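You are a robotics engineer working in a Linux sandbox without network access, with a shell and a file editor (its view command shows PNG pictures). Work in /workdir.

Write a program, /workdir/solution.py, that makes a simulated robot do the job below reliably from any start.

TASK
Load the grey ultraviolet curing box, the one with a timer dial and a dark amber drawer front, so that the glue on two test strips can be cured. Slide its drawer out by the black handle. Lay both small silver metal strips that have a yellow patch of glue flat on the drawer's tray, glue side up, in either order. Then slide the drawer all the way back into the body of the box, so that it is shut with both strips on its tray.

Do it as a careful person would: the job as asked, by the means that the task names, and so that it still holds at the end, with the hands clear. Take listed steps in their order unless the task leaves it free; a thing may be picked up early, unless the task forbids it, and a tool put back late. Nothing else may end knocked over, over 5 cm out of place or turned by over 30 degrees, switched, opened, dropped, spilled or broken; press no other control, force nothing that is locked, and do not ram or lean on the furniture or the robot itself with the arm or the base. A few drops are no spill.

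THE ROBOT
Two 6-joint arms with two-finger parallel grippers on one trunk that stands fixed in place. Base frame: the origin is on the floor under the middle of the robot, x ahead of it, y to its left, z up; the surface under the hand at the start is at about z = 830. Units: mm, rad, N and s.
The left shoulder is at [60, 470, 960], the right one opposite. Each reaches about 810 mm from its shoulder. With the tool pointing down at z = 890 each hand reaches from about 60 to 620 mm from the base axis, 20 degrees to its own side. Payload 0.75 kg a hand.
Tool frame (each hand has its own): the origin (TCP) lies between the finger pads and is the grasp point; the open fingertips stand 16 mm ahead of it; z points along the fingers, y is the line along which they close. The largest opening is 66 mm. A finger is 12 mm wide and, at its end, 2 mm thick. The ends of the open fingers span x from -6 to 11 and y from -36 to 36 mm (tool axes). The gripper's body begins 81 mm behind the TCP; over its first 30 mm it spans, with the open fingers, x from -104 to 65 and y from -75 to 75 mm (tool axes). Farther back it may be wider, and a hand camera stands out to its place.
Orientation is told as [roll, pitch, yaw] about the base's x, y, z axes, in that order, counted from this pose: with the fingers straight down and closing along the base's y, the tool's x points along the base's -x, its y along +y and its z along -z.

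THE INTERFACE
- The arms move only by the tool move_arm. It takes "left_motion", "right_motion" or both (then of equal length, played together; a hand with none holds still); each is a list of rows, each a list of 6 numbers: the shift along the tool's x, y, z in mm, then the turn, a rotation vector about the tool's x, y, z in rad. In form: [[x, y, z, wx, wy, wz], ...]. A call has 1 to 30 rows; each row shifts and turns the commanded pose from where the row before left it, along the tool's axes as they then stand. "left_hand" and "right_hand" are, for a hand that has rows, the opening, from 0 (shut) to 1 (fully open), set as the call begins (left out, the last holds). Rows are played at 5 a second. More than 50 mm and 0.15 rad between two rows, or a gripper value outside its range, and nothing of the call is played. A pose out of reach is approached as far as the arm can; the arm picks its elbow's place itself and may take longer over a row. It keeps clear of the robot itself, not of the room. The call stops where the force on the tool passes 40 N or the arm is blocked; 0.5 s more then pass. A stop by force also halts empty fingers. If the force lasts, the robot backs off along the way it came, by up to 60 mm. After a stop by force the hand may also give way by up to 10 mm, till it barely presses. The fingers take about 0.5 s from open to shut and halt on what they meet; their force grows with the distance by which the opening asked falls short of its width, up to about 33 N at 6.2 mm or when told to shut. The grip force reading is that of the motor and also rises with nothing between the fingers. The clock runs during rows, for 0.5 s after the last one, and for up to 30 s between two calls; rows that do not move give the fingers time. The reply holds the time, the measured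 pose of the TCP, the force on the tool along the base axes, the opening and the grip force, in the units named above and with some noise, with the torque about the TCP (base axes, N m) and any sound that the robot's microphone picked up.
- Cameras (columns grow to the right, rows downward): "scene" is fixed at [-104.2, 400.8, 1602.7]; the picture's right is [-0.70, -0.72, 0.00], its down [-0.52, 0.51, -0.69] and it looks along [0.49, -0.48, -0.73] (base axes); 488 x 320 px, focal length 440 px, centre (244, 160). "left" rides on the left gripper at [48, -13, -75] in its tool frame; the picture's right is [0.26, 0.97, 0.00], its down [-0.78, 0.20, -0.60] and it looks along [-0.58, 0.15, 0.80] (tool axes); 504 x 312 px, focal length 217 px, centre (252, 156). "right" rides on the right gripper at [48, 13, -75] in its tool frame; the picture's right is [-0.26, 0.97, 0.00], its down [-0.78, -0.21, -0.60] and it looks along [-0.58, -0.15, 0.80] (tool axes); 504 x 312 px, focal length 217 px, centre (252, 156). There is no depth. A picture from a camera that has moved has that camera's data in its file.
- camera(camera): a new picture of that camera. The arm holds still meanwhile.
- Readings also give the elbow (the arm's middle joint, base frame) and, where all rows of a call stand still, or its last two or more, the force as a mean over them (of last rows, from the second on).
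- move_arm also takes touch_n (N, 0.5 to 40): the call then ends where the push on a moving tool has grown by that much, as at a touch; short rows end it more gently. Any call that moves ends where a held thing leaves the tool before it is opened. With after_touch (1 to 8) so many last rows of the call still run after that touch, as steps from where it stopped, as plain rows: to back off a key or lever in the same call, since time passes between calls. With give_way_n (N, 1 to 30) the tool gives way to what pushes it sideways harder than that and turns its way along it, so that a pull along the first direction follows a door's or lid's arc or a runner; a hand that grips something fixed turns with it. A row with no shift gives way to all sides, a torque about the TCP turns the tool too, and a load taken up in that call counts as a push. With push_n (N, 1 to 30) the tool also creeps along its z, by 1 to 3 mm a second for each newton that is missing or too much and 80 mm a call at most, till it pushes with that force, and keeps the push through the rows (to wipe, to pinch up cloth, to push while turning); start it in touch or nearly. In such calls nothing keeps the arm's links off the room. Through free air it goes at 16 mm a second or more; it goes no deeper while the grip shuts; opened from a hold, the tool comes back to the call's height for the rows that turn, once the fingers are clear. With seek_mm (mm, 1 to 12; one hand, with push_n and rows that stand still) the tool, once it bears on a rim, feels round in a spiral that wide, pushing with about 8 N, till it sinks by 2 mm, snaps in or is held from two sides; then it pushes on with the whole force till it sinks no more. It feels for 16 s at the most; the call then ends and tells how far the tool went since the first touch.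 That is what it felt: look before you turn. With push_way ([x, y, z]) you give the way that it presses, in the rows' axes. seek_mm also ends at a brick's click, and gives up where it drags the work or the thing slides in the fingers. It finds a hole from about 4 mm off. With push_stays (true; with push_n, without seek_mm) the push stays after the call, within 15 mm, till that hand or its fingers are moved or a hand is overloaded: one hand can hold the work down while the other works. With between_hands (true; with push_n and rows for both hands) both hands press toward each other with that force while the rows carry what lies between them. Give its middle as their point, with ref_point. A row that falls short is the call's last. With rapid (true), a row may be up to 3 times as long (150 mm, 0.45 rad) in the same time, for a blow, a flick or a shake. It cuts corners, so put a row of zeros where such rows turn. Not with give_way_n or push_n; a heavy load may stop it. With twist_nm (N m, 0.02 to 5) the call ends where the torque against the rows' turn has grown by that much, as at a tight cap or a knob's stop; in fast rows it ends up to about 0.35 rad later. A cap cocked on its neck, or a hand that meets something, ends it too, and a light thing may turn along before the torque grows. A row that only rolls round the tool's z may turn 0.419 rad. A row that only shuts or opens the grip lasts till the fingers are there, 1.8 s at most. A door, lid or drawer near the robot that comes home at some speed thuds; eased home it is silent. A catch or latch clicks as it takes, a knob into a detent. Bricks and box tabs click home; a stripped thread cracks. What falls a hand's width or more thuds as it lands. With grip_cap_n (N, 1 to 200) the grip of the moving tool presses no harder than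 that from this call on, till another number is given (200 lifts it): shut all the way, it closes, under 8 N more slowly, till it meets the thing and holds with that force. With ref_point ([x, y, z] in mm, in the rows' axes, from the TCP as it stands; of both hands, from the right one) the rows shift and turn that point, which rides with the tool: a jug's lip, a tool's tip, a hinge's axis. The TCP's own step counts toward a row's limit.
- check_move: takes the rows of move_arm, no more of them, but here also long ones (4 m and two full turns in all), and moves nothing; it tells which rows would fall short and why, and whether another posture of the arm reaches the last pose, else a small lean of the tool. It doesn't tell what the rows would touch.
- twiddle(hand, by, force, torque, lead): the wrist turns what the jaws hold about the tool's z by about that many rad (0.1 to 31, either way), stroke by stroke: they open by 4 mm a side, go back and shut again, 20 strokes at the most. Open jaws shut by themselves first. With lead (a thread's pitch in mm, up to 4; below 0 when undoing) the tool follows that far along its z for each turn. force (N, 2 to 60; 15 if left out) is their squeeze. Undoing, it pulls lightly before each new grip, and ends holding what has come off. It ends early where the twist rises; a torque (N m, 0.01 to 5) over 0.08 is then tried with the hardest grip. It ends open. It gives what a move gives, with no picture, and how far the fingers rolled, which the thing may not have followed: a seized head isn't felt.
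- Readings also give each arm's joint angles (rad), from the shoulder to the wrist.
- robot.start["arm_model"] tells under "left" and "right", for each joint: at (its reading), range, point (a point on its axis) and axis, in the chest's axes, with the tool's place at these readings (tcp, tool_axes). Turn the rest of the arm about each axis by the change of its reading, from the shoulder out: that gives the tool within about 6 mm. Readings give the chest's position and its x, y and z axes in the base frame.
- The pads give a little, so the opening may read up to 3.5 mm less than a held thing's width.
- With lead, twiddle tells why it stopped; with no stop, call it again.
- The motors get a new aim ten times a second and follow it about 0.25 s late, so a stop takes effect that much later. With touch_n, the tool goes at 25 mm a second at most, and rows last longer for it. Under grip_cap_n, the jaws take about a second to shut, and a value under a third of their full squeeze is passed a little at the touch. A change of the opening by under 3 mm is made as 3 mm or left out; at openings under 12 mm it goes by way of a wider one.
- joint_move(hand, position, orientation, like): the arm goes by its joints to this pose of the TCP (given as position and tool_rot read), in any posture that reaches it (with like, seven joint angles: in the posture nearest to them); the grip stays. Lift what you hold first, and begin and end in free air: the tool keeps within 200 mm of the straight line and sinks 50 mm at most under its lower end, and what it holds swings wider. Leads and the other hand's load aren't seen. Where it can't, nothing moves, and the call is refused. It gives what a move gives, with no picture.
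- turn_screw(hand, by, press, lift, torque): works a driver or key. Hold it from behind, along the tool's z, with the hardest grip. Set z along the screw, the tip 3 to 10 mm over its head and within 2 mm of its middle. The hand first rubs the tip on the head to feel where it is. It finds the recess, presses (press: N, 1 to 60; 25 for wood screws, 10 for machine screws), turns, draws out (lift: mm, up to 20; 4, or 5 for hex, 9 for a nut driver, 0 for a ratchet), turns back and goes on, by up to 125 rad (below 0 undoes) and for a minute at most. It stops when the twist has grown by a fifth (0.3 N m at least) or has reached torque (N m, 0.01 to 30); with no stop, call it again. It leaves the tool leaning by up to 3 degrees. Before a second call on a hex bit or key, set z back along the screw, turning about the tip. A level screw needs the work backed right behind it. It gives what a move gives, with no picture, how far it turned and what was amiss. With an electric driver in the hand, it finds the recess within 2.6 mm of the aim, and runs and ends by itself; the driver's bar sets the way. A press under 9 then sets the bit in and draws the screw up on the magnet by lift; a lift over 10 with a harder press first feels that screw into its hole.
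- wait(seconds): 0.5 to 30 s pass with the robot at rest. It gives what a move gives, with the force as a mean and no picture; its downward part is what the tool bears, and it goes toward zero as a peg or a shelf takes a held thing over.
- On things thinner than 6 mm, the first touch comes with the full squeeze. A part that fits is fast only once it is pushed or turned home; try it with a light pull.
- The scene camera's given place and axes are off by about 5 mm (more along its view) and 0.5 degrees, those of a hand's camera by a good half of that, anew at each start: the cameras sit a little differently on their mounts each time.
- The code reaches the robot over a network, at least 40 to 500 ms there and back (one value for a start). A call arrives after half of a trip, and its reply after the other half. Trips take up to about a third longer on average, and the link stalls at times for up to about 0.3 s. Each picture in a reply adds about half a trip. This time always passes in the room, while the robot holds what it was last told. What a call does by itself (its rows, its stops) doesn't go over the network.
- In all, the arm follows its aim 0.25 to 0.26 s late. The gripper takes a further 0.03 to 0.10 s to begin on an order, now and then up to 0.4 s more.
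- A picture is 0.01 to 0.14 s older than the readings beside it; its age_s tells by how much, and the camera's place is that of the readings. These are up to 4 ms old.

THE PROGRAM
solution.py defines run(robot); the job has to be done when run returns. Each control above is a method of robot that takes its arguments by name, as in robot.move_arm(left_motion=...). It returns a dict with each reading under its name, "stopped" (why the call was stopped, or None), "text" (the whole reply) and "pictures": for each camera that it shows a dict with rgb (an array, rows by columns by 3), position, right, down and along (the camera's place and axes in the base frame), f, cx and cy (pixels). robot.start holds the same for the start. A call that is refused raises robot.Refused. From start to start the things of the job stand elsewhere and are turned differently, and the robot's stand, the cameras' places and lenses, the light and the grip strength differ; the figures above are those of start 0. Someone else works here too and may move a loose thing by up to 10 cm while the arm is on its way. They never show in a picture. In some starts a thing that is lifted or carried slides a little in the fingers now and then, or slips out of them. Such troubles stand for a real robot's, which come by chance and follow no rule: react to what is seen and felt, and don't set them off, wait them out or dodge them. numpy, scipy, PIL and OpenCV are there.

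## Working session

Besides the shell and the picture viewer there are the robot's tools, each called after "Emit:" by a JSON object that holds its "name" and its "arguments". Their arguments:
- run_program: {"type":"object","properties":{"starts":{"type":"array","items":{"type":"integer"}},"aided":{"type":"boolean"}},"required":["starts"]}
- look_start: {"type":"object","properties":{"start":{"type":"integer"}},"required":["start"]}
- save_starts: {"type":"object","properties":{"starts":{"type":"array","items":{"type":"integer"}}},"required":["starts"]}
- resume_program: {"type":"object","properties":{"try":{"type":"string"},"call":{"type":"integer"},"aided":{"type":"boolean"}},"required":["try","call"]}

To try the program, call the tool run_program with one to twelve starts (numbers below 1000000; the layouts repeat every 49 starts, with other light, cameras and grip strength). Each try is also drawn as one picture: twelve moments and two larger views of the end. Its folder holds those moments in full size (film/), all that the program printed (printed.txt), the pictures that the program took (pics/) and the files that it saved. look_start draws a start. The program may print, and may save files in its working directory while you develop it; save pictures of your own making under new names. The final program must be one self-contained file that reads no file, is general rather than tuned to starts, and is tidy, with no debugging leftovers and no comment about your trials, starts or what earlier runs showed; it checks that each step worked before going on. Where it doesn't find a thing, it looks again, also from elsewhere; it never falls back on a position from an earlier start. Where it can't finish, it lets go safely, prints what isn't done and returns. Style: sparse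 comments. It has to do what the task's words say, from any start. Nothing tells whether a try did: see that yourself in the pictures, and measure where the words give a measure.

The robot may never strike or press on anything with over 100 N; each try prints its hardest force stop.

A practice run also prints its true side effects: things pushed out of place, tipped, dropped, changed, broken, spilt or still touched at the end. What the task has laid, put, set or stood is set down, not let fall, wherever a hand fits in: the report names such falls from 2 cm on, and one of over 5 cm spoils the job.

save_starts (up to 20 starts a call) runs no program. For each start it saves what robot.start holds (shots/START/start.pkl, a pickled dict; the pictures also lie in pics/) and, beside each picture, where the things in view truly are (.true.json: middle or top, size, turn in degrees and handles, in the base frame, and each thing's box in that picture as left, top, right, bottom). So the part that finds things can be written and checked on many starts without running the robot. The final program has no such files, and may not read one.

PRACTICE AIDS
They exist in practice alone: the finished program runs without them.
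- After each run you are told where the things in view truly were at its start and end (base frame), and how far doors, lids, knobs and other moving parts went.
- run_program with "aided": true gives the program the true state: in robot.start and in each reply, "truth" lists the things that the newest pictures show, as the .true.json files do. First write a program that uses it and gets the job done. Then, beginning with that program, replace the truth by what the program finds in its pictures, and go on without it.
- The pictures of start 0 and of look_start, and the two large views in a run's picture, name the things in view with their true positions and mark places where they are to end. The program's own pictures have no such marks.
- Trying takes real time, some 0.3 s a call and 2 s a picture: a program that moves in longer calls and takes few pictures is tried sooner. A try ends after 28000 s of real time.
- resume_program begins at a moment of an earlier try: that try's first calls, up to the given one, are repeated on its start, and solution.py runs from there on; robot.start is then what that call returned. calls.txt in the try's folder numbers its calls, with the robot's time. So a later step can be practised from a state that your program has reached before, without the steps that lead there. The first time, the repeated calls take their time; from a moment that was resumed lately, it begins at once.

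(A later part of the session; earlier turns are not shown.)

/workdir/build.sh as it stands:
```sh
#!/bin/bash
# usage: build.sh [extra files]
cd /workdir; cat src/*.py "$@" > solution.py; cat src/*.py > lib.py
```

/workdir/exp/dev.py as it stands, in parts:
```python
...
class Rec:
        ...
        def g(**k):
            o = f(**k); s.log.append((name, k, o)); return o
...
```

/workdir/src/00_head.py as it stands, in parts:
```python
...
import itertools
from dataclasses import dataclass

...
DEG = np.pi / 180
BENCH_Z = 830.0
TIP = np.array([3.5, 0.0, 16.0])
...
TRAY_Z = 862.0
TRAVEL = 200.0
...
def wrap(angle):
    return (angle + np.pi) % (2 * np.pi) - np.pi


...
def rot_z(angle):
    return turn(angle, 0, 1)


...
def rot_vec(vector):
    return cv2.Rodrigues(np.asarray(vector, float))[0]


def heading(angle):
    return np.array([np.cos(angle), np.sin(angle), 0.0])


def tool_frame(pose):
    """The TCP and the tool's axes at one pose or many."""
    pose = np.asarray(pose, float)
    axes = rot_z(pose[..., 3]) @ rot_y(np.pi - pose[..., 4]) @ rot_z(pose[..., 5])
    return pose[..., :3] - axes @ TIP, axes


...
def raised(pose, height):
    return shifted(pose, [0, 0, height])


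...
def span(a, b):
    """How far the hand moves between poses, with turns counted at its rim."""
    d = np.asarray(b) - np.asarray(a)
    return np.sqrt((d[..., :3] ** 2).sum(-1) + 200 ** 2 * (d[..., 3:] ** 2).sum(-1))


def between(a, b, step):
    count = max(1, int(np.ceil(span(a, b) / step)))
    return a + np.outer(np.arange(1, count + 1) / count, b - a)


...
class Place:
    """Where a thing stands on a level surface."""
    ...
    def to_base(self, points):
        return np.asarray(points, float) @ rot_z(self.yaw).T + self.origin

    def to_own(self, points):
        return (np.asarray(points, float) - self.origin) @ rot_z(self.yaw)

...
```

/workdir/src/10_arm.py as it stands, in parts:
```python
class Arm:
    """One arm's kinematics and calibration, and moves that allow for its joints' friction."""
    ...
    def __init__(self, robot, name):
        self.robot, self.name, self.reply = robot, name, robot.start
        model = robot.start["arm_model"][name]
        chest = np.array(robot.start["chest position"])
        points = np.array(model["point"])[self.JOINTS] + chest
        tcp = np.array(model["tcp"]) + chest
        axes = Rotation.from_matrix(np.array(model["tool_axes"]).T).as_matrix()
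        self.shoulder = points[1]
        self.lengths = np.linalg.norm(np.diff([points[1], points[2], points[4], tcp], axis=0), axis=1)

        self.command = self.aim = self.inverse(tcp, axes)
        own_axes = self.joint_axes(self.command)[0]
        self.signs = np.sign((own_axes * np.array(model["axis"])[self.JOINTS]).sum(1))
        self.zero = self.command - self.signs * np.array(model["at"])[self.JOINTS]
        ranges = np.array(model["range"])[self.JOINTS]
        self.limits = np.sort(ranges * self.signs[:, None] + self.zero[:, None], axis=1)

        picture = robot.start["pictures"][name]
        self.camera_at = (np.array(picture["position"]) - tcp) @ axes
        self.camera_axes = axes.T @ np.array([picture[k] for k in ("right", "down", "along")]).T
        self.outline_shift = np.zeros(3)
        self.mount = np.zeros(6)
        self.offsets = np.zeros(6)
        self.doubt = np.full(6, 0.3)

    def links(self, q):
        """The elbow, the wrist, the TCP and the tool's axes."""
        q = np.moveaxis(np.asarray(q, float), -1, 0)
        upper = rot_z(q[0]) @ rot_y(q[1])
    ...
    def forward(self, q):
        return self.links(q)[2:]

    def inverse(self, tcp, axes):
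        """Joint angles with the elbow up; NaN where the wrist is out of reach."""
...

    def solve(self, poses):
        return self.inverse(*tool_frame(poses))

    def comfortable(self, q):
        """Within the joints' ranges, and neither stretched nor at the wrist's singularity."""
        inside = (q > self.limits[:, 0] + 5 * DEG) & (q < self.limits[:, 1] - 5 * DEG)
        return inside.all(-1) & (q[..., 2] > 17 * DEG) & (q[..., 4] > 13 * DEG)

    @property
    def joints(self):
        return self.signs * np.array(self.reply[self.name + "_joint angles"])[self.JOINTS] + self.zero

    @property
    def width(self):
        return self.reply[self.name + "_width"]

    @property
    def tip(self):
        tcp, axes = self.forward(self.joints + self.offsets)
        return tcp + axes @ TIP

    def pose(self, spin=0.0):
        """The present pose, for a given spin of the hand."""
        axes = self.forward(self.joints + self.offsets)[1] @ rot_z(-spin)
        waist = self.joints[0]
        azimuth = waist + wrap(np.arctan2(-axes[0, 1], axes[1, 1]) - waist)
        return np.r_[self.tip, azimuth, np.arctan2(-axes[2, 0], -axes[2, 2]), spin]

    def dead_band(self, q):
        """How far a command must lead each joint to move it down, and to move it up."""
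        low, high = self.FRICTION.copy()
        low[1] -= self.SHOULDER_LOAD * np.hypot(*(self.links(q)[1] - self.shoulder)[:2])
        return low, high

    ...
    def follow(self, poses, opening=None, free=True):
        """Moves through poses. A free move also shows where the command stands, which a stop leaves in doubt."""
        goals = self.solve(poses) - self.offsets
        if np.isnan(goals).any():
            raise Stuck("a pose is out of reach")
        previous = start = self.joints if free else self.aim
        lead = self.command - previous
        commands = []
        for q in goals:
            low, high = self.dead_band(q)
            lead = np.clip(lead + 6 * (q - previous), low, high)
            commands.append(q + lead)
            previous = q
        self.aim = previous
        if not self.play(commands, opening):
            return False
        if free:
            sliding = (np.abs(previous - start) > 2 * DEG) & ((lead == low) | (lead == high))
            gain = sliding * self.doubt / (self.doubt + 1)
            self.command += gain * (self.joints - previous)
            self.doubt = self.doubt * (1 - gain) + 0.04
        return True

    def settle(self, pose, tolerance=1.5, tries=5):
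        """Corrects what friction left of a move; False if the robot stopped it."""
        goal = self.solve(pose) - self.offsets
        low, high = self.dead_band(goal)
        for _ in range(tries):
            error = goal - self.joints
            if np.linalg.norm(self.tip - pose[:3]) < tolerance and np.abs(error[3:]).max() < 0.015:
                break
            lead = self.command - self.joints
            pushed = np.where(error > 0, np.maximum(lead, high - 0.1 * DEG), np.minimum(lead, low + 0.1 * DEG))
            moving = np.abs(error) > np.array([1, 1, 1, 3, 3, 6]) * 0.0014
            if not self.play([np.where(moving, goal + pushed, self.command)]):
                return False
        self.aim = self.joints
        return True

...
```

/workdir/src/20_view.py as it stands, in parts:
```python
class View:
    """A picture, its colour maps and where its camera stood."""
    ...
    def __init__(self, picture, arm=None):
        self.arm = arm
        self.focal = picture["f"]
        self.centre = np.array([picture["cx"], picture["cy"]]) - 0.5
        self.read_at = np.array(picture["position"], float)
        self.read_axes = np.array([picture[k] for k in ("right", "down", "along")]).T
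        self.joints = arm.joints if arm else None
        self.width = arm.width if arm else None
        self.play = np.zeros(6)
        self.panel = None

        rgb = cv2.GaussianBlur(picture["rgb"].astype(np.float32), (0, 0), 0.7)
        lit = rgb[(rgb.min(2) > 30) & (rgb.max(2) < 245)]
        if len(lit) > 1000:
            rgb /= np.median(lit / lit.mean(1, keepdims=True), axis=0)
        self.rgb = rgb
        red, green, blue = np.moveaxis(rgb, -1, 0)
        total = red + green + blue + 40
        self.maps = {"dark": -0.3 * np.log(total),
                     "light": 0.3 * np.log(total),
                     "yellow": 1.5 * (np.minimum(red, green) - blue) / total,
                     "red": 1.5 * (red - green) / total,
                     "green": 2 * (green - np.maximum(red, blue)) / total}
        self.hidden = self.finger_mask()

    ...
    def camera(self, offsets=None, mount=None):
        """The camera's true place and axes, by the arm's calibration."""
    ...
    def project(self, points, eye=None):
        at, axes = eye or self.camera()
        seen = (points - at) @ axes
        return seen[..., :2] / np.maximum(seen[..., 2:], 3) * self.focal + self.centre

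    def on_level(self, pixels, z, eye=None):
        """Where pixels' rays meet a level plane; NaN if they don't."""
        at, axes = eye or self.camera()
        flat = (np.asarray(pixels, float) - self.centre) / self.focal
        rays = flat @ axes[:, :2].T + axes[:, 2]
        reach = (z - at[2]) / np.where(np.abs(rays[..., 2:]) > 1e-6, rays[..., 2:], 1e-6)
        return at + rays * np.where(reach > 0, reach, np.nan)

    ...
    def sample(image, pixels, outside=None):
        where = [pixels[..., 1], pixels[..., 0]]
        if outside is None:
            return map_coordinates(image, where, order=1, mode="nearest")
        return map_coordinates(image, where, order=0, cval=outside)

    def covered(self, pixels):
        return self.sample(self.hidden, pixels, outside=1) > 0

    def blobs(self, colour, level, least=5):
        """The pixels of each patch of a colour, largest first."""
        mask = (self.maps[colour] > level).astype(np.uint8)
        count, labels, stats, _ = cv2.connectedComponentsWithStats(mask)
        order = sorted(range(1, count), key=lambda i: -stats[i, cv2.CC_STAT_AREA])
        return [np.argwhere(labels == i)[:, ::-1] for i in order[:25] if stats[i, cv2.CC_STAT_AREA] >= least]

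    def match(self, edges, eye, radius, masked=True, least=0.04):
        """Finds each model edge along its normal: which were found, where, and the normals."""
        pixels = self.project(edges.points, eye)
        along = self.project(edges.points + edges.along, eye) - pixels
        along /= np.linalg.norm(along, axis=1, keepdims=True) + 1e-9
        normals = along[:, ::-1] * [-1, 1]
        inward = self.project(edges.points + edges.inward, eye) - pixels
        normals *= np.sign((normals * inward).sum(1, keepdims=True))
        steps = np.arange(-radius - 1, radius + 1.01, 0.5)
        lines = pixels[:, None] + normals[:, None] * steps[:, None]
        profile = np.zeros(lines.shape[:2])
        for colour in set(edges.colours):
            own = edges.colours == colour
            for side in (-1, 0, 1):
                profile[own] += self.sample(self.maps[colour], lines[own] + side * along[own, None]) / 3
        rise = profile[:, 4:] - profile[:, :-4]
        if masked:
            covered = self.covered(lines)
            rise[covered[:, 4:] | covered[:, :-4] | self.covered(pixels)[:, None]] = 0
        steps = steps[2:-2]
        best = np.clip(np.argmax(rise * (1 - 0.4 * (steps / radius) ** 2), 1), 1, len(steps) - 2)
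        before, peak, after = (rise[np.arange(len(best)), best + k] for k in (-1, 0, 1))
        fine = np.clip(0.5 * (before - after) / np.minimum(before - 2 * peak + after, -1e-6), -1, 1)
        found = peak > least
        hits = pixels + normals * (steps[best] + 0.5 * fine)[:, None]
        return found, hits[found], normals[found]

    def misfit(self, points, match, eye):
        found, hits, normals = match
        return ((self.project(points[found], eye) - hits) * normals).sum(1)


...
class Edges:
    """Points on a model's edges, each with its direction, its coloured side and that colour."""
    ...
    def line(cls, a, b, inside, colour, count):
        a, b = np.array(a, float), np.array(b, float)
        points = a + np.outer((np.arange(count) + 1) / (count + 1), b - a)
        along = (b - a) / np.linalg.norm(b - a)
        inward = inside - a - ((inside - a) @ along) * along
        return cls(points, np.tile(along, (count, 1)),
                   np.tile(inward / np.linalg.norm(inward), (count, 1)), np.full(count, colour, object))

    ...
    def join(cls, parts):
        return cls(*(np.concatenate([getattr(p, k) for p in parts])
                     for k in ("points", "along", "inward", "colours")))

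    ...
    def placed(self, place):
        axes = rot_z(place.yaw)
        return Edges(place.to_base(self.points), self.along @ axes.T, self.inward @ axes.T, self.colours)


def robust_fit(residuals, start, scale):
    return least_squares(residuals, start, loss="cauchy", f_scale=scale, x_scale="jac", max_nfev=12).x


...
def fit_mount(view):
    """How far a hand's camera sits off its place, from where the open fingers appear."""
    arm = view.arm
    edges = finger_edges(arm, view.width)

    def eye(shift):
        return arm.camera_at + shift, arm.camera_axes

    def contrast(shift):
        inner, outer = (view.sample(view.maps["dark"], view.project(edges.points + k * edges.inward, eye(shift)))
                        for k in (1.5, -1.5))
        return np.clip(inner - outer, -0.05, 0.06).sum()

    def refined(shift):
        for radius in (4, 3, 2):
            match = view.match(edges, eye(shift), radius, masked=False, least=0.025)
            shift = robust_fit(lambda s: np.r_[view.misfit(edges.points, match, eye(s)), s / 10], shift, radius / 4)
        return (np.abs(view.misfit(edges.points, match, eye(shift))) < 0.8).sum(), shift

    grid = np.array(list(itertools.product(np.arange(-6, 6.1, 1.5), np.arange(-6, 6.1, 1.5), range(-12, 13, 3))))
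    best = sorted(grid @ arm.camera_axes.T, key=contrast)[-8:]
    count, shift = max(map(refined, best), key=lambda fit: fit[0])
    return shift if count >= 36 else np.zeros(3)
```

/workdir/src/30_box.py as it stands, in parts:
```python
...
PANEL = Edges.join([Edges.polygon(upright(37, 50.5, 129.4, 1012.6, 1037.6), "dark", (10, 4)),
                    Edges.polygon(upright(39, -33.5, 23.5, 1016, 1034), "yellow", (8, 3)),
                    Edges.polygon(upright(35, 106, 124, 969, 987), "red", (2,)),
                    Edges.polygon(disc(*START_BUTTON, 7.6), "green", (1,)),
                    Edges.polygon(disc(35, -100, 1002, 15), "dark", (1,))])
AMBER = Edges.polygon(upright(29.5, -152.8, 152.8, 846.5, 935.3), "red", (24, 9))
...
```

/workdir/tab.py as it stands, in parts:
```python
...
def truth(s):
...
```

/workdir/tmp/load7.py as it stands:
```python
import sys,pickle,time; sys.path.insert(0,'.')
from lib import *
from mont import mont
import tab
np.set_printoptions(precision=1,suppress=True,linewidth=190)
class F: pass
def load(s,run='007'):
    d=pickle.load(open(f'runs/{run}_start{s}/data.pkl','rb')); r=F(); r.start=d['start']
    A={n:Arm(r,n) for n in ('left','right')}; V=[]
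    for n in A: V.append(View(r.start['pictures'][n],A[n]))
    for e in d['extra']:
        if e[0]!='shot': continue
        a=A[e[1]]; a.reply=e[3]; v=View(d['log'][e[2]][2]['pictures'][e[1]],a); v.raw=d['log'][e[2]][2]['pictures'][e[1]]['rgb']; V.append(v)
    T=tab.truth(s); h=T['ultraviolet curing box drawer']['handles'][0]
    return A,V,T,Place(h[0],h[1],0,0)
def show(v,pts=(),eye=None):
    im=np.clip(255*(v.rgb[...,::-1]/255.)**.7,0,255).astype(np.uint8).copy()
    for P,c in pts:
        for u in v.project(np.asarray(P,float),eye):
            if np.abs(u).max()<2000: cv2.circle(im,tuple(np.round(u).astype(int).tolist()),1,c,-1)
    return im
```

View /workdir/tmp/m.png

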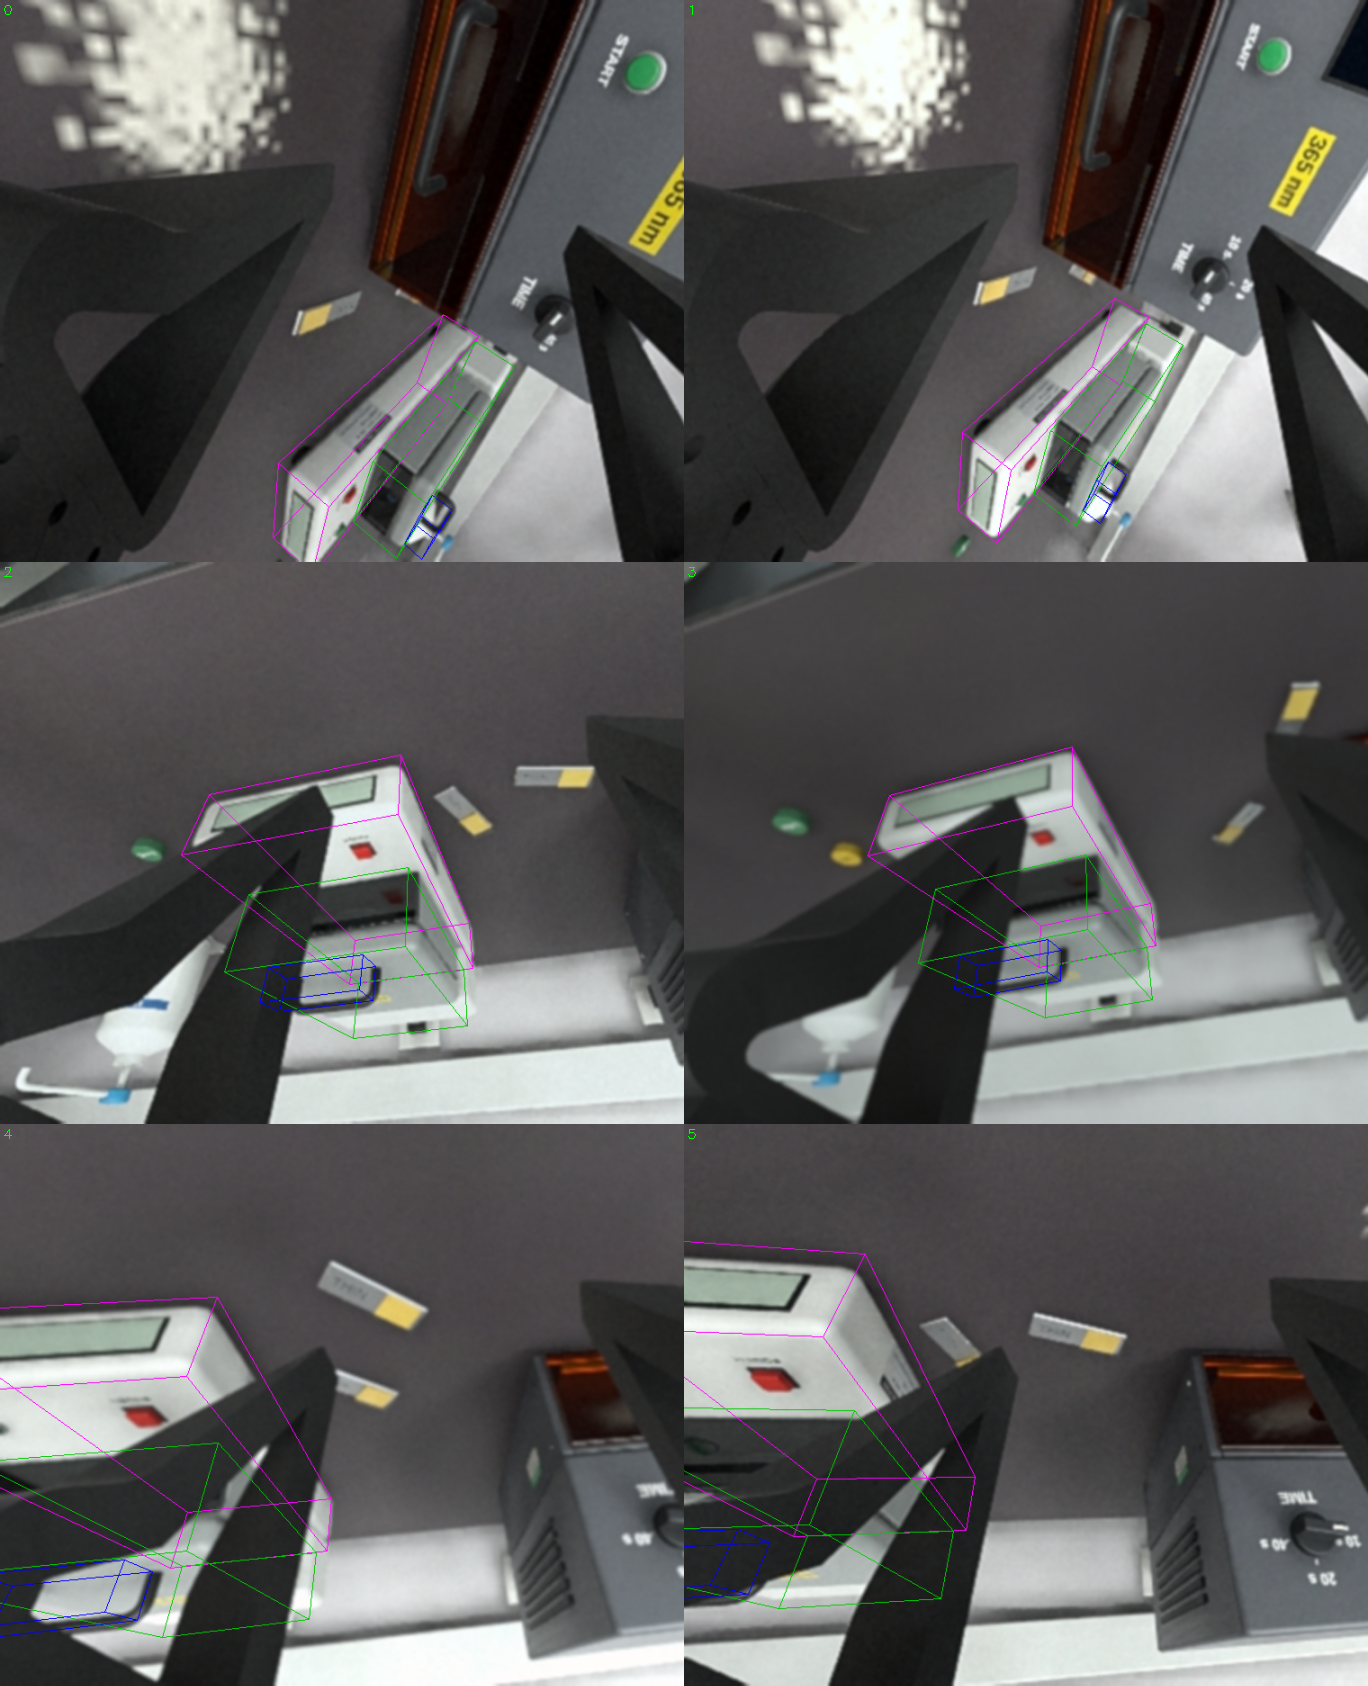

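```bash
cd /workdir && cat > src/40_strip.py <<'E'


# A strip's own x runs along it, toward the glue.
STRIP_CORNERS = np.array([(x, y, 0.0) for x in (-40, 40) for y in (-12.5, 12.5)])
GLUE = np.array([20.3, 0.0, 6.5])
GOOD_FIT = 0.6


def slab_outline(eye, x0, x1, half, z0, z1, colour, counts):
    """The outline of a flat block: its lower edge on the sides that face the eye, else its upper."""
    corners = np.array([(x0, -half, 0), (x1, -half, 0), (x1, half, 0), (x0, half, 0)])
    facing = (eye[1] < -half, eye[0] > x1, eye[1] > half, eye[0] < x0)
    parts = []
    for a, b, near, count in zip(corners, np.roll(corners, -1, 0), facing, counts):
        lift = np.array([0, 0, z0 if near else z1])
        parts.append(Edges.line(a + lift, b + lift, corners.mean(0) + lift, colour, count))
    return Edges.join(parts)


def strip_edges(eye, shade, glue_top=7.8):
    """The outlines of the bare half and of the glue, for an eye in the strip's own axes."""
    return Edges.join([slab_outline(eye, -40, 3, 12.5, 1.5, 3.1, shade, (9, 0, 9, 6)),
                       slab_outline(eye, 4.9, 35.7, 11.5, 4.2, glue_top, "yellow", (6, 5, 6, 5))])


def patches(view, colour, threshold, z, widths, lengths):
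    """The middles of coloured patches that would be of this size if they lay at this height."""
    eye = view.camera()
    for blob in view.blobs(colour, threshold, least=8):
        points = view.on_level(blob, z, eye)
        if not np.isnan(points).any():
            width, length = np.sqrt(12 * np.linalg.eigvalsh(np.cov(points[:, :2].T)).clip(0))
            if widths[0] < width < widths[1] and lengths[0] < length < lengths[1]:
                yield points.mean(0)


def glue_patches(view, level):
    return list(patches(view, "glue", 0.075, level + GLUE[2], (11, 42), (20, 62)))


def fit_strip(view, guess, shade, radii):
    """Fits a strip's outline from a guess: its place and how well its edges fit, from 0 to 1."""
    eye = view.camera()
    own_eye = guess.to_own(eye[0])
    thin, thick = (strip_edges(own_eye, shade, top) for top in (6.7, 8.9))

    def points(x):
        return Place(*x[:4]).to_base(thin.points + x[4] * (thick.points - thin.points))

    start = x = np.array([guess.x, guess.y, guess.z, guess.yaw, 0.5])
    for radius in radii:
        match = view.match(replace(thin.placed(Place(*x[:4])), points=points(x)), eye, radius, least=0.02)
        prior = radius / 4 / np.array([8, 8, 1.0, 0.15, 0.3])
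        x = robust_fit(lambda v: np.r_[view.misfit(points(v), match, eye), (v - start) * prior], x, radius / 4)
    good = match[0].copy()
    good[good] = np.abs(view.misfit(points(x), match, eye)) < 1.3
    seen = ~view.covered(view.project(points(x), eye))
    bare, glue = seen & (thin.colours == shade), seen & (thin.colours != shade)
    if bare.sum() < 14 or glue.sum() < 13 or abs(x[2] - guess.z) > 10:
        return Place(*x[:4]), 0.0
    return Place(*x[:4]), min(good[bare].mean(), good[glue].mean())


def strip_at(view, patch, level):
    """The strip whose glue is at this point, and how well it fits. The tray may be lighter than it."""
    eye = view.camera()
    guesses = []
    for yaw, shade in itertools.product(np.arange(0, 360, 8) * DEG, ("light", "dark")[:1 + (level > BENCH_Z)]):
        place = Place(*(patch - GLUE[0] * heading(yaw))[:2], level, yaw)
        edges = strip_edges(place.to_own(eye[0]), shade).placed(place)
        guesses.append((view.contrast(edges, eye, 3.5, 0.08), place, shade))
    picked = []
    for _, place, shade in sorted(guesses, key=lambda g: -g[0]):
        if len(picked) < 4 and all(abs(wrap(place.yaw - p.yaw)) > 0.4 or s != shade for p, s in picked):
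            picked.append((place, shade))
    radii = np.maximum(np.round(np.array([6, 3, 1.5]) * view.focal / np.linalg.norm(patch - eye[0])), 2)
    return max((fit_strip(view, place, shade, radii) for place, shade in picked), key=lambda fit: fit[1])
E
cat > src/50_room.py <<'E'


@dataclass
class Block:
    """An obstacle in a place's own axes, with the room to leave round it. Supports may be touched."""
    place: Place
    low: tuple
    high: tuple
    margin: float = 9.0
    support: bool = False

    def distance(self, points):
        own = self.place.to_own(points)
        gap = np.maximum(self.low - own, own - self.high)
        return np.sqrt((np.maximum(gap, 0) ** 2).sum(-1)) + np.minimum(gap.max(-1), 0)


BENCH = Block(Place(0, 0, 0, 0), (-2000, -2000, 0), (2000, 2000, BENCH_Z), 4, True)


def box_blocks(box, opening):
    drawer = drawer_place(box, opening)
    return [Block(box, (36, -160, 0), (340, 160, 1060)),
            Block(box, (20, -122, 980), (40, -78, 1024)),
            Block(drawer, (29, -154, 0), (37, 154, 936)),
            Block(drawer, (-5, -55, 884), (30, 55, 896)),
            Block(drawer, (37, -148, 0), (300, 148, TRAY_Z), 6, True)]


def analyser_blocks(button):
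    """The white instrument beside the box, from its red button."""
    return [Block(button, (-45, -150, 0), (315, 50, 905)),
            Block(button, (35, -138, 0), (315, 38, 985)),
            Block(button, (62, -100, 0), (88, 0, 1020))]


def strip_block(strip):
    return Block(strip, (-40, -12.5, -5), (40, 12.5, 10), 2)


def hand_spheres(opening):
    """The hand's shape as rows of x, y, z and radius, in tool axes."""
    finger = [(-1, 1, 16, 0), (8, 1, 16, 0), (-4, 3, 4, 1), (11, 3, 4, 1), (-9, 4, -10, 3), (14, 10, -10, 3),
              (-16, 8, -32, 5), (20, 6, -32, 5), (14, 24, -32, 5), (-25, 8, -57, 6), (-25, 38, -60, 6),
              (30, 8, -52, 6), (28, 38, -55, 6)]
    fingers = [(x, side * (opening / 2 + y), z, r) for x, y, z, r in finger for side in (-1, 1)]
    rail = itertools.product((-32, 32), range(-75, 76, 25), (-81, -111), [6])
    cameras = [*itertools.product((-106, -70), (-23, 0, 23), (-74, -120), [6]),
               *itertools.product([66], (-30, 0, 30), (-79, -105), [6])]
    return np.array([*fingers, *rail, *cameras, (0, 0, -135, 50), (0, 0, -168, 48), (0, 0, -200, 52)], float)


class Room:
    """The obstacles round an arm whose hand has a given opening and, maybe, a load."""

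    def __init__(self, arm, blocks, opening, load=None):
        self.arm, self.blocks, self.loaded = arm, blocks, load is not None
        self.spheres = hand_spheres(opening)
        if self.loaded:
            self.spheres = np.vstack([self.spheres, np.c_[load, np.zeros(len(load))]])

    def gaps(self, poses):
        """The room left at each pose: beside things and joint limits, and over supports."""
        q = self.arm.solve(poses)
        beside = 1.5 * self.arm.ease(q) / DEG
        over = np.zeros(len(q))
        near = beside > -15
        elbow, wrist, tcp, axes = self.arm.links(q[near] + self.arm.offsets)
        forearm = wrist[:, None] + np.linspace(0.12, 0.8, 6)[:, None] * (elbow - wrist)[:, None]
        points = np.concatenate([tcp[:, None] + self.spheres[:, :3] @ np.swapaxes(axes, 1, 2), forearm], 1)
        radii = np.r_[self.spheres[:, 3], np.full(6, 46)]
        over[near] = np.inf
        for block in self.blocks:
            gaps = over if block.support else beside
            gaps[near] = np.minimum(gaps[near], (block.distance(points) - radii).min(1) - block.margin)
        return beside, over

    def clearance(self, poses):
        return np.minimum(*self.gaps(np.array(poses)))

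    def in_sight(self, eye, points):
        """Whether nothing stands between an eye and each point."""
        rays = points[:, None] + np.linspace(0.03, 1, 70)[:, None] * (eye - points)[:, None]
        return np.all([(block.distance(rays) > 0).all(1) for block in self.blocks if block.margin > 2], 0)

    def detours(self, start, goal):
        """Poses to go by: high ones for an empty hand, low ones of the same tilt for a loaded hand."""
        random = np.random.default_rng(0)
        poses = start + random.uniform(-0.1, 1.1, (500, 1)).clip(0, 1) * (goal - start)
        poses[:, [0, 1, 3]] += random.normal(size=(500, 3)) * random.uniform(0, 1, (500, 1)) * [110, 110, 0.9]
        if self.loaded:
            poses[:, 2] = random.choice([start[2], goal[2]], 500)
        else:
            poses[:, 2] += random.uniform(0, 200, 500)
            poses[::2, 4] = random.uniform(0, 55, 250) * DEG
        return poses

    def route(self, start, goal):
        """The corners of a free way between two poses, or None."""
        ends = self.clearance([start, goal]).clip(-12, 0) - 1

        def roomy(poses):
            need = np.minimum(ends[0] + 0.12 * span(poses, start), ends[1] + 0.12 * span(poses, goal))
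            return self.clearance(poses) >= need.clip(max=1 if self.loaded else 14)

        def passable(a, b):
            poses = np.vstack([a, between(a, b, 14)])
            return np.abs(np.diff(self.arm.solve(poses), axis=0)).max() < 0.3 and roomy(poses).all()

        if passable(start, goal):
            return [goal]
        vias = self.detours(start, goal)
        vias = sorted(vias[roomy(vias)], key=lambda v: span(start, v) + span(v, goal))
        firsts, lasts = [], []
        for via in vias[:60] + vias[60::3]:
            first, last = passable(start, via), passable(via, goal)
            if first and last:
                return [via, goal]
            firsts += [via] * bool(first)
            lasts += [via] * bool(last)
        pairs = sorted(itertools.product(firsts, lasts), key=lambda p: span(start, p[0]) + span(*p) + span(p[1], goal))
        return next(([a, b, goal] for a, b in pairs[:60] + pairs[60:1200:10] if passable(a, b)), None)

    def viewpoints(self, points, distance, tilts, earlier):
        """Poses from which the hand's camera sees these points, best first; unlike the earlier ones."""
        target = points.mean(0)
        turns = np.array([0, 25, -25, 50, -50, 80, -80, 110]) * DEG
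        poses = np.array([np.r_[target, self.arm.bearing(target) + turn, tilt * DEG, 0]
                          for turn in turns for tilt in tilts])
        rays = tool_frame(poses)[1] @ (TIP - self.arm.camera_at)
        rays /= np.linalg.norm(rays, axis=1, keepdims=True)
        scored = []
        for reach in (1.0, 1.35, 1.8):
            moved = poses - np.c_[reach * distance * rays, np.zeros((len(poses), 3))]
            for pose, ray, gap in zip(moved, rays, self.clearance(moved)):
                if gap > 8:
                    tcp, axes = tool_frame(pose)
                    eye = tcp + axes @ self.arm.camera_at, axes @ self.arm.camera_axes
                    seen = ~self.arm.open_view.covered(self.arm.open_view.project(points, eye))
                    likeness = sum(np.exp(-np.sum((ray - other) ** 2) / 0.12) for other in earlier)
                    scored.append((100 * (seen & self.in_sight(eye[0], points)).mean() - 50 * likeness - 15 * reach
                                   - 8 * pose[4] - 0.015 * span(pose, self.arm.pose), pose, ray))
        return [entry[1:] for entry in sorted(scored, key=lambda entry: -entry[0])]
E
cat > src/60_plan.py <<'E'


TILTS = np.array([0, 12, 24, 34, 42, 49]) * DEG
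SKEWS = np.array([0, 12, -12, 28, -28, 45, -45]) * DEG
HOVER = 50.0
RELEASE_OPENING = 38.0


@dataclass
class Hold:
    """A way to pinch a strip's bare half by its edges; a skewed pinch turns the strip straight."""
    reverse: bool
    tilt: float
    skew: float = 0.0

    @property
    def opening(self):
        return 46 + 20 * abs(self.skew)

    def pose(self, arm, strip):
        """The pose with the fingertips on the surface that the strip lies on."""
        point = strip.to_base([-22 if self.reverse or self.skew else -18, 0, 0])
        bearing = arm.bearing(point)
        azimuth = bearing + wrap(strip.yaw + np.pi * self.reverse + self.skew - bearing)
        return np.r_[point + np.sin(self.tilt) * (6 * heading(azimuth) + [0, 0, 4.75]), azimuth, self.tilt, 0]

    def load(self, arm):
        """The held strip's edges in tool axes."""
        tcp, axes = tool_frame(replace(self, skew=0).pose(arm, Place(0, 0, 0, 0)))
        return (np.array([(x, y, 0) for x in np.linspace(-46, 46, 5) for y in (-12.5, 12.5)]) - tcp) @ axes


@dataclass
class Transfer:
    strip: Place
    target: Place
    hold: Hold


def hold_scores(arm, blocks, places, skew=0.0, opening=None):
    """How roomy each hold is, by place, direction and tilt; minus infinity where it cannot be."""
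    holds = [Hold(reverse, tilt, skew) for reverse in (False, True) for tilt in TILTS]
    poses = np.array([hold.pose(arm, place) for place in places for hold in holds])
    hovers = poses - np.c_[HOVER * tool_frame(poses)[1][..., 2], np.zeros((len(poses), 3))]
    room = Room(arm, blocks, opening or holds[0].opening)
    scores = np.full(len(poses), 25.0)
    for stage in (raised(poses, 6.5), hovers, raised(poses, 18)):
        left = scores >= 0
        beside, over = room.gaps(stage[left])
        scores[left] = np.where(over >= 0, np.minimum(scores[left], beside), -1)
    scores = np.where(scores >= 0, scores, -np.inf).reshape(len(places), 2, len(TILTS))
    return scores - 4 * TILTS - [[0], [3]] - 18 * abs(skew)


def tray_room(drawer, strip):
    """How far a strip keeps inside the rim of the tray's open part."""
    corners = drawer.to_own(strip.to_base(STRIP_CORNERS))
    return min(corners[:, 0].min() - 40, 230 - corners[:, 0].max(), 138 - np.abs(corners[:, 1]).max())


def apart(places, others):
    """The distances between the middle lines of strips."""
    a, b = (np.array([p.to_base([(x, 0, 0) for x in (-36, -12, 12, 36)])[:, :2] for p in group])
            for group in (places, others))
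    return np.linalg.norm(a[:, None, :, None] - b[None, :, None], axis=-1).min((2, 3))


def tray_spots(arm, blocks, drawer, partner):
    """Places on the tray with their holds' scores; with a partner, room is kept for a second strip."""
    places = [Place(*drawer.to_base([x, y, TRAY_Z]), drawer.yaw + yaw * DEG + back)
              for x in range(90, 181, 15) for y in (-76, -62, -40, -10)
              for yaw in range(15, 121, 15) for back in (0, np.pi)]
    places = [place for place in places if tray_room(drawer, place) > 20]
    scores = hold_scores(arm, blocks, places, opening=RELEASE_OPENING + 4)
    scores += np.array([min(tray_room(drawer, place), 45) - 20 for place in places])[:, None, None] * 0.6
    if partner:
        scores += 0.7 * np.where(apart(places, places) > 44, scores.max((1, 2)), -np.inf).max(1)[:, None, None]
    return places, scores


def bench_spots(arm, blocks, box):
    """Places on the bench beside the open drawer, with their holds' scores."""
    side = np.sign(box.to_own(arm.shoulder)[1])
    places = [Place(*box.to_base([x, side * y, BENCH_Z]), box.yaw - side * yaw * DEG + back)
              for x in (-135, -95, -55, -15) for y in (215, 250, 285, 320)
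              for yaw in range(0, 121, 20) for back in (0, np.pi)]
    edges = np.array([place.to_base(STRIP_CORNERS + [0, 0, 3]) for place in places])
    free = np.all([block.distance(edges).min(1) > 22 for block in blocks if block is not BENCH], 0)
    places = [place for place, ok in zip(places, free) if ok]
    return places, hold_scores(arm, blocks, places)


def carry_ends(arm, transfer, rise=0.0):
    """Where a carry begins and ends: just clear of the surfaces, so that a slip is no fall."""
    ends = []
    for hold, place in ((transfer.hold, transfer.strip), (replace(transfer.hold, skew=0), transfer.target)):
        on_tray = place.z > (BENCH_Z + TRAY_Z) / 2
        ends.append(hold.pose(arm, replace(place, z=rise + (TRAY_Z + 11 if on_tray else BENCH_Z + 17))))
    return ends


def best_transfer(arm, blocks, strip, places, scores, skews):
    """The best-scoring way to bring a strip to one of the places that has a free path, or None."""
    grasps = np.array([hold_scores(arm, blocks, [strip], skew)[0] for skew in skews])
    ways = np.array([np.linalg.norm(place.origin - strip.origin) for place in places])
    total = grasps[:, None] + scores - 0.02 * ways[:, None, None]
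    for _ in range(12):
        if not np.isfinite(total).any():
            break
        k, place, reverse, tilt = np.unravel_index(total.argmax(), total.shape)
        transfer = Transfer(strip, places[place], Hold(bool(reverse), TILTS[tilt], skews[k]))
        if Room(arm, blocks, 25, transfer.hold.load(arm)).route(*carry_ends(arm, transfer)):
            return transfer
        total[:, place, reverse, tilt] = -np.inf
        total[k, :, reverse, tilt] -= 8
    return None
E
python - <<'E'
p='src/00_head.py'; s=open(p).read()
s=s.replace("from dataclasses import dataclass","from dataclasses import dataclass, replace")
open(p,'w').write(s)
p='src/10_arm.py'; s=open(p).read()
a=s.index("    def solve(self"); b=s.index("    @property\n    def joints")
s=s[:a]+'''    def solve(self, poses):
        """The joint readings at which the hand truly has these poses."""
        return self.inverse(*tool_frame(poses)) - self.offsets

    def ease(self, q):
        """How far the joints keep from their limits, from a stretched elbow and from a straight wrist."""
        limits = np.minimum(q - self.limits[:, 0], self.limits[:, 1] - q).min(-1) - 5 * DEG
        return np.nan_to_num(np.minimum(limits, np.minimum(q[..., 2] - 17 * DEG, q[..., 4] - 13 * DEG)), nan=-1)

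    def bearing(self, point):
        return np.arctan2(point[1] - self.shoulder[1], point[0] - self.shoulder[0])

'''+s[b:]
a=s.index("    def pose(self"); b=s.index("    def dead_band")
s=s[:a]+'''    @property
    def pose(self):
        axes = self.forward(self.joints + self.offsets)[1] @ rot_z(-self.spin)
        bearing = self.bearing(self.tip)
        azimuth = bearing + wrap(np.arctan2(-axes[0, 1], axes[1, 1]) - bearing)
        return np.r_[self.tip, azimuth, np.arctan2(-axes[2, 0], -axes[2, 2]), self.spin]

'''+s[b:]
s=s.replace("goals = self.solve(poses) - self.offsets","goals = self.solve(poses)").replace("goal = self.solve(pose) - self.offsets","goal = self.solve(pose)")
s=s.replace("        self.aim = previous\n","        self.aim, self.spin = previous, poses[-1][5]\n")
s=s.replace("        self.doubt = np.full(6, 0.3)\n","""        self.doubt = np.full(6, 0.3)
        self.spin = 0.0
        self.outline_shift = self.mount[:3] = fit_mount(View(picture, self))
        self.open_view = View(picture, self)
""")
open(p,'w').write(s)
p='src/20_view.py'; s=open(p).read()
s=s.replace('''                     "red": 1.5''','''                     "glue": 1.5 * (np.minimum(red, green) - blue) / total * (green > 0.72 * red) * (green > 60),
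                     "red": 1.5''')
s=s.replace('''    def match(self''','''    def contrast(self, edges, eye, step, cap, masked=True):
        """How much stronger the edges' colours are a step inside them than a step outside."""
        inner, outer = (self.project(edges.points + k * edges.inward, eye) for k in (step, -step))
        seen = ~(self.covered(inner) | self.covered(outer)) if masked else True
        total = 0.0
        for colour in set(edges.colours):
            own = seen & (edges.colours == colour)
            rise = self.sample(self.maps[colour], inner[own]) - self.sample(self.maps[colour], outer[own])
            total += rise.clip(-cap, cap).sum()
        return total

    def match(self''')
a=s.index("    def contrast(shift)"); b=s.index("    def refined(shift)")
s=s[:a]+s[b:]
s=s.replace("key=contrast)[-8:]","key=lambda s: view.contrast(edges, eye(s), 1.5, 0.06, masked=False))[-8:]")
open(p,'w').write(s)
p='src/30_box.py'; s=open(p).read()
s+='''

def drawer_place(box, opening):
    return Place(*box.to_base([-opening, 0, 0]), box.yaw)


def drawer_opening(view, box):
    """How far the drawer stands out, from its amber front; None if that is not seen."""
    at, axes = view.camera()

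    def eye(x):
        return at + x[1:4], rot_vec(x[4:]) @ axes

    def edges(x):
        return Edges.join([AMBER.placed(drawer_place(box, x[0])), PANEL.placed(box)])

    x = np.zeros(7)
    x[0] = max(np.arange(-9, TRAVEL + 15, 3),
               key=lambda d: view.contrast(AMBER.placed(drawer_place(box, d)), (at, axes), 4, 0.25))
    for radius in (8, 5, 3, 2):
        match = view.match(edges(x), eye(x), radius)
        prior = radius / 2 * np.r_[0, np.full(3, 0.5), np.full(3, 1 / (0.4 * DEG))]
        x = robust_fit(lambda v: np.r_[view.misfit(edges(v).points, match, eye(v)), v * prior], x, radius / 4)
    good = match[0].copy()
    good[good] = np.abs(view.misfit(edges(x).points, match, eye(x))) < 1.5
    return x[0] if good[:len(AMBER.points)].sum() >= 12 else None
'''
open(p,'w').write(s)
E
./build.sh; cat > tmp/c1.py <<'E'
from load7 import *
from multiprocessing import Pool
def desc(t,box):
    if t is None: return None
    o=box.to_own(t.target.origin); return 'r%d t%d k%d ->(%d,%d,%d)'%(t.hold.reverse,round(np.degrees(t.hold.tilt)),round(np.degrees(t.hold.skew)),o[0],o[1],round(np.degrees(t.target.yaw)))
def one(s):
    t0=time.time(); r=F(); r.start=pickle.load(open(f'shots/{s}/start.pkl','rb')); R=Arm(r,'right')
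    T=tab.truth(s); h=T['ultraviolet curing box drawer']['handles'][0]; box=Place(h[0],h[1],0,0); an=Place(h[0]+5,h[1]-450,0,0)
    S=[Place(*c['centre'][:2],830,np.radians(c['yaw'])) for c in T['coupons']]
    base=lambda d:[BENCH]+box_blocks(box,d)+analyser_blocks(an); dr=drawer_place(box,199); out=[]; first=[]
    for i,st in enumerate(S):
        bl=base(199)+[strip_block(o) for o in S if o is not st]*(i==0)+[strip_block(o) for o in first]
        P,sc=tray_spots(R,bl,dr,i==0); t=best_transfer(R,bl,st,P,sc,SKEWS[:3]); txt=desc(t,box)
        if t is None:
            B,bs=bench_spots(R,bl,box); onward=(bs+sc.max(0)).max((1,2)); b0=base(0)+[strip_block(o) for o in S if o is not st]
            t1=best_transfer(R,b0,st,B,bs+onward[:,None,None],SKEWS); txt='VIA '+str(desc(t1,box))
            if t1: t=best_transfer(R,bl,t1.target,P,sc,SKEWS[:1]); txt+=' then '+str(desc(t,box))
        out.append(txt+' [%.0f]'%sc.max())
        if t: first.append(t.target)
    return f'{s} {h[:2]} '+' | '.join(out)+' %.0fs'%(time.time()-t0)
if __name__=='__main__':
    import os; print(os.cpu_count())
    with Pool(4) as p:
        for l in p.imap(one,range(49)): print(l)
E
OMP_NUM_THREADS=1 python tmp/c1.py
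```

```text
2
0 [460.0, 150.0] VIA r0 t0 k0 ->(-135,-285,0) then r0 t34 k0 ->(-94,-40,105) [12] | VIA r0 t42 k-45 ->(-135,-215,100) then r0 t24 k0 ->(-34,-62,45) [12] 9s
1 [460.0, 200.0] VIA r0 t12 k0 ->(-55,-215,100) then r0 t34 k0 ->(-34,-76,60) [11] | VIA r0 t0 k0 ->(-95,-250,20) then r0 t42 k0 ->(-94,-62,105) [11] 4s
2 [510.0, 100.0] VIA r0 t0 k0 ->(-135,-285,0) then r0 t34 k0 ->(-94,-40,105) [12] | VIA r1 t42 k12 ->(-55,-285,180) then r1 t24 k0 ->(-64,-76,225) [12] 16s
3 [460.0, 100.0] VIA None [19] | VIA None [23] 4s
4 [560.0, 200.0] VIA None [-inf] | VIA None [-1] 3s
5 [560.0, 100.0] r0 t34 k-12 ->(-34,-76,60) [11] | r0 t34 k-12 ->(-94,-62,105) [12] 3s
6 [560.0, 200.0] VIA None [-inf] | VIA None [-1] 2s
7 [460.0, 150.0] VIA r1 t0 k0 ->(-55,-285,0) then r0 t34 k0 ->(-94,-40,105) [12] | r0 t24 k12 ->(-34,-62,45) [12] 5s
8 [460.0, 100.0] r1 t12 k0 ->(-79,-62,240) [19] | VIA r1 t0 k0 ->(-15,-285,0) then None [18] 33s
9 [510.0, 150.0] VIA r0 t12 k12 ->(-15,-285,0) then r0 t34 k0 ->(-34,-76,60) [11] | VIA None [12] 4s
10 [510.0, 150.0] VIA r0 t0 k0 ->(-15,-285,0) then r0 t34 k0 ->(-34,-76,60) [11] | VIA r0 t0 k0 ->(-95,-285,0) then r0 t34 k0 ->(-94,-62,105) [12] 6s
11 [560.0, 150.0] VIA None [-inf] | VIA r1 t24 k-12 ->(-135,-285,0) then r0 t42 k0 ->(-79,-76,90) [7] 3s
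12 [510.0, 150.0] VIA r0 t24 k28 ->(-135,-250,80) then r0 t49 k0 ->(-94,-40,105) [11] | r1 t34 k0 ->(-49,-76,225) [11] 5s
13 [410.0, 150.0] r1 t24 k12 ->(-64,-40,240) [18] | VIA r0 t24 k-12 ->(-15,-250,0) then r0 t34 k0 ->(-34,-76,60) [15] 12s
14 [510.0, 150.0] VIA r1 t34 k0 ->(-135,-285,0) then None [11] | VIA r1 t34 k0 ->(-135,-285,0) then r0 t34 k0 ->(-94,-62,105) [12] 4s
15 [510.0, 200.0] VIA None [-inf] | VIA r0 t0 k0 ->(-55,-285,0) then r0 t42 k0 ->(-79,-76,90) [7] 3s
16 [510.0, 150.0] r0 t34 k-12 ->(-34,-76,60) [11] | VIA r1 t12 k-28 ->(-55,-285,0) then r0 t34 k0 ->(-94,-62,105) [12] 4s
17 [560.0, 150.0] VIA None [-inf] | VIA r0 t34 k0 ->(-95,-215,80) then r0 t42 k0 ->(-79,-76,90) [7] 3s
18 [460.0, 150.0] r0 t34 k12 ->(-94,-40,105) [12] | r0 t24 k-12 ->(-34,-62,45) [12] 10s
19 [510.0, 150.0] r0 t34 k0 ->(-34,-76,60) [11] | VIA r0 t12 k0 ->(-55,-285,0) then r0 t34 k0 ->(-94,-62,105) [12] 5s
20 [510.0, 100.0] r0 t34 k0 ->(-94,-40,105) [12] | VIA r1 t34 k12 ->(-135,-285,0) then r0 t24 k0 ->(-34,-62,45) [12] 14s
21 [460.0, 100.0] VIA r0 t34 k0 ->(-55,-215,100) then r0 t12 k0 ->(-64,-40,45) [19] | r0 t24 k12 ->(-34,-76,45) [17] 13s
22 [560.0, 150.0] VIA None [-inf] | r0 t49 k-12 ->(-79,-76,90) [7] 2s
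23 [560.0, 100.0] r0 t34 k12 ->(-34,-76,60) [11] | VIA r1 t42 k-12 ->(-135,-285,180) then r0 t24 k0 ->(-94,-76,105) [12] 7s
24 [510.0, 100.0] r0 t34 k-12 ->(-94,-40,105) [12] | VIA None [12] 2s
25 [510.0, 150.0] r0 t34 k0 ->(-34,-76,60) [11] | VIA r1 t12 k0 ->(-135,-320,0) then r0 t34 k0 ->(-94,-62,105) [12] 3s
26 [510.0, 200.0] VIA None [-inf] | r0 t42 k0 ->(-79,-76,90) [7] 2s
27 [560.0, 150.0] VIA None [-inf] | VIA None [7] 2s
28 [510.0, 150.0] VIA None [11] | r0 t42 k12 ->(-94,-62,105) [12] 2s
29 [460.0, 150.0] VIA r0 t0 k28 ->(-15,-285,0) then r0 t34 k0 ->(-94,-40,105) [12] | r1 t24 k0 ->(-64,-76,225) [12] 4s
30 [460.0, 150.0] VIA r1 t49 k45 ->(-135,-285,180) then r0 t34 k0 ->(-94,-40,105) [12] | VIA r0 t0 k0 ->(-15,-285,0) then r1 t24 k0 ->(-64,-76,225) [12] 14s
31 [460.0, 150.0] r0 t34 k0 ->(-94,-40,105) [12] | VIA r1 t42 k0 ->(-135,-285,0) then r1 t24 k0 ->(-64,-76,225) [12] 12s
32 [510.0, 150.0] VIA r1 t24 k0 ->(-95,-285,0) then r0 t34 k0 ->(-34,-76,60) [11] | VIA r0 t0 k0 ->(-15,-285,0) then r0 t34 k0 ->(-94,-62,105) [12] 4s
33 [510.0, 150.0] VIA r1 t12 k12 ->(-55,-285,0) then r0 t34 k0 ->(-34,-76,60) [11] | VIA None [12] 4s
34 [560.0, 150.0] VIA None [-inf] | VIA None [7] 2s
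35 [460.0, 200.0] VIA r0 t12 k0 ->(-95,-250,20) then r0 t34 k0 ->(-34,-76,60) [11] | VIA r1 t49 k-12 ->(-135,-285,180) then r0 t34 k0 ->(-94,-62,105) [11] 4s
36 [510.0, 200.0] VIA None [-inf] | r0 t42 k-12 ->(-79,-76,90) [7] 2s
37 [510.0, 100.0] r0 t34 k-12 ->(-94,-40,105) [12] | VIA r1 t34 k-12 ->(-55,-285,180) then r1 t24 k0 ->(-64,-76,225) [12] 12s
38 [560.0, 150.0] VIA None [-inf] | VIA r1 t12 k0 ->(-95,-285,0) then r0 t42 k0 ->(-79,-76,90) [7] 2s
39 [460.0, 150.0] r0 t34 k-12 ->(-94,-40,105) [12] | VIA None [12] 2s
40 [510.0, 100.0] r0 t34 k0 ->(-94,-40,105) [12] | r0 t24 k12 ->(-34,-62,45) [12] 5s
41 [510.0, 200.0] VIA None [-inf] | r0 t42 k0 ->(-79,-76,90) [7] 2s
42 [560.0, 0.0] r0 t24 k-12 ->(-34,-62,45) [27] | VIA r1 t42 k-45 ->(-135,-320,240) then r1 t12 k0 ->(-79,-62,270) [18] 7s
43 [560.0, 100.0] VIA r0 t12 k0 ->(-95,-320,0) then r0 t34 k0 ->(-34,-76,60) [11] | VIA None [12] 5s
44 [560.0, 200.0] VIA None [-inf] | VIA r0 t0 k0 ->(-135,-285,0) then r0 t49 k0 ->(-79,-76,90) [-1] 2s
45 [460.0, 100.0] r1 t12 k12 ->(-79,-62,240) [19] | VIA r1 t42 k12 ->(-55,-285,180) then r0 t24 k0 ->(-34,-76,45) [18] 10s
46 [460.0, 150.0] r0 t34 k-12 ->(-94,-40,105) [12] | VIA r1 t49 k45 ->(-135,-285,180) then r1 t24 k0 ->(-64,-76,225) [12] 6s
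47 [460.0, 200.0] VIA r1 t34 k-45 ->(-135,-285,0) then r0 t34 k0 ->(-34,-76,60) [11] | VIA r1 t24 k0 ->(-95,-285,0) then r0 t42 k0 ->(-94,-62,105) [11] 5s
48 [410.0, 150.0] r0 t24 k-12 ->(-34,-76,45) [18] | VIA None [13] 3s
```

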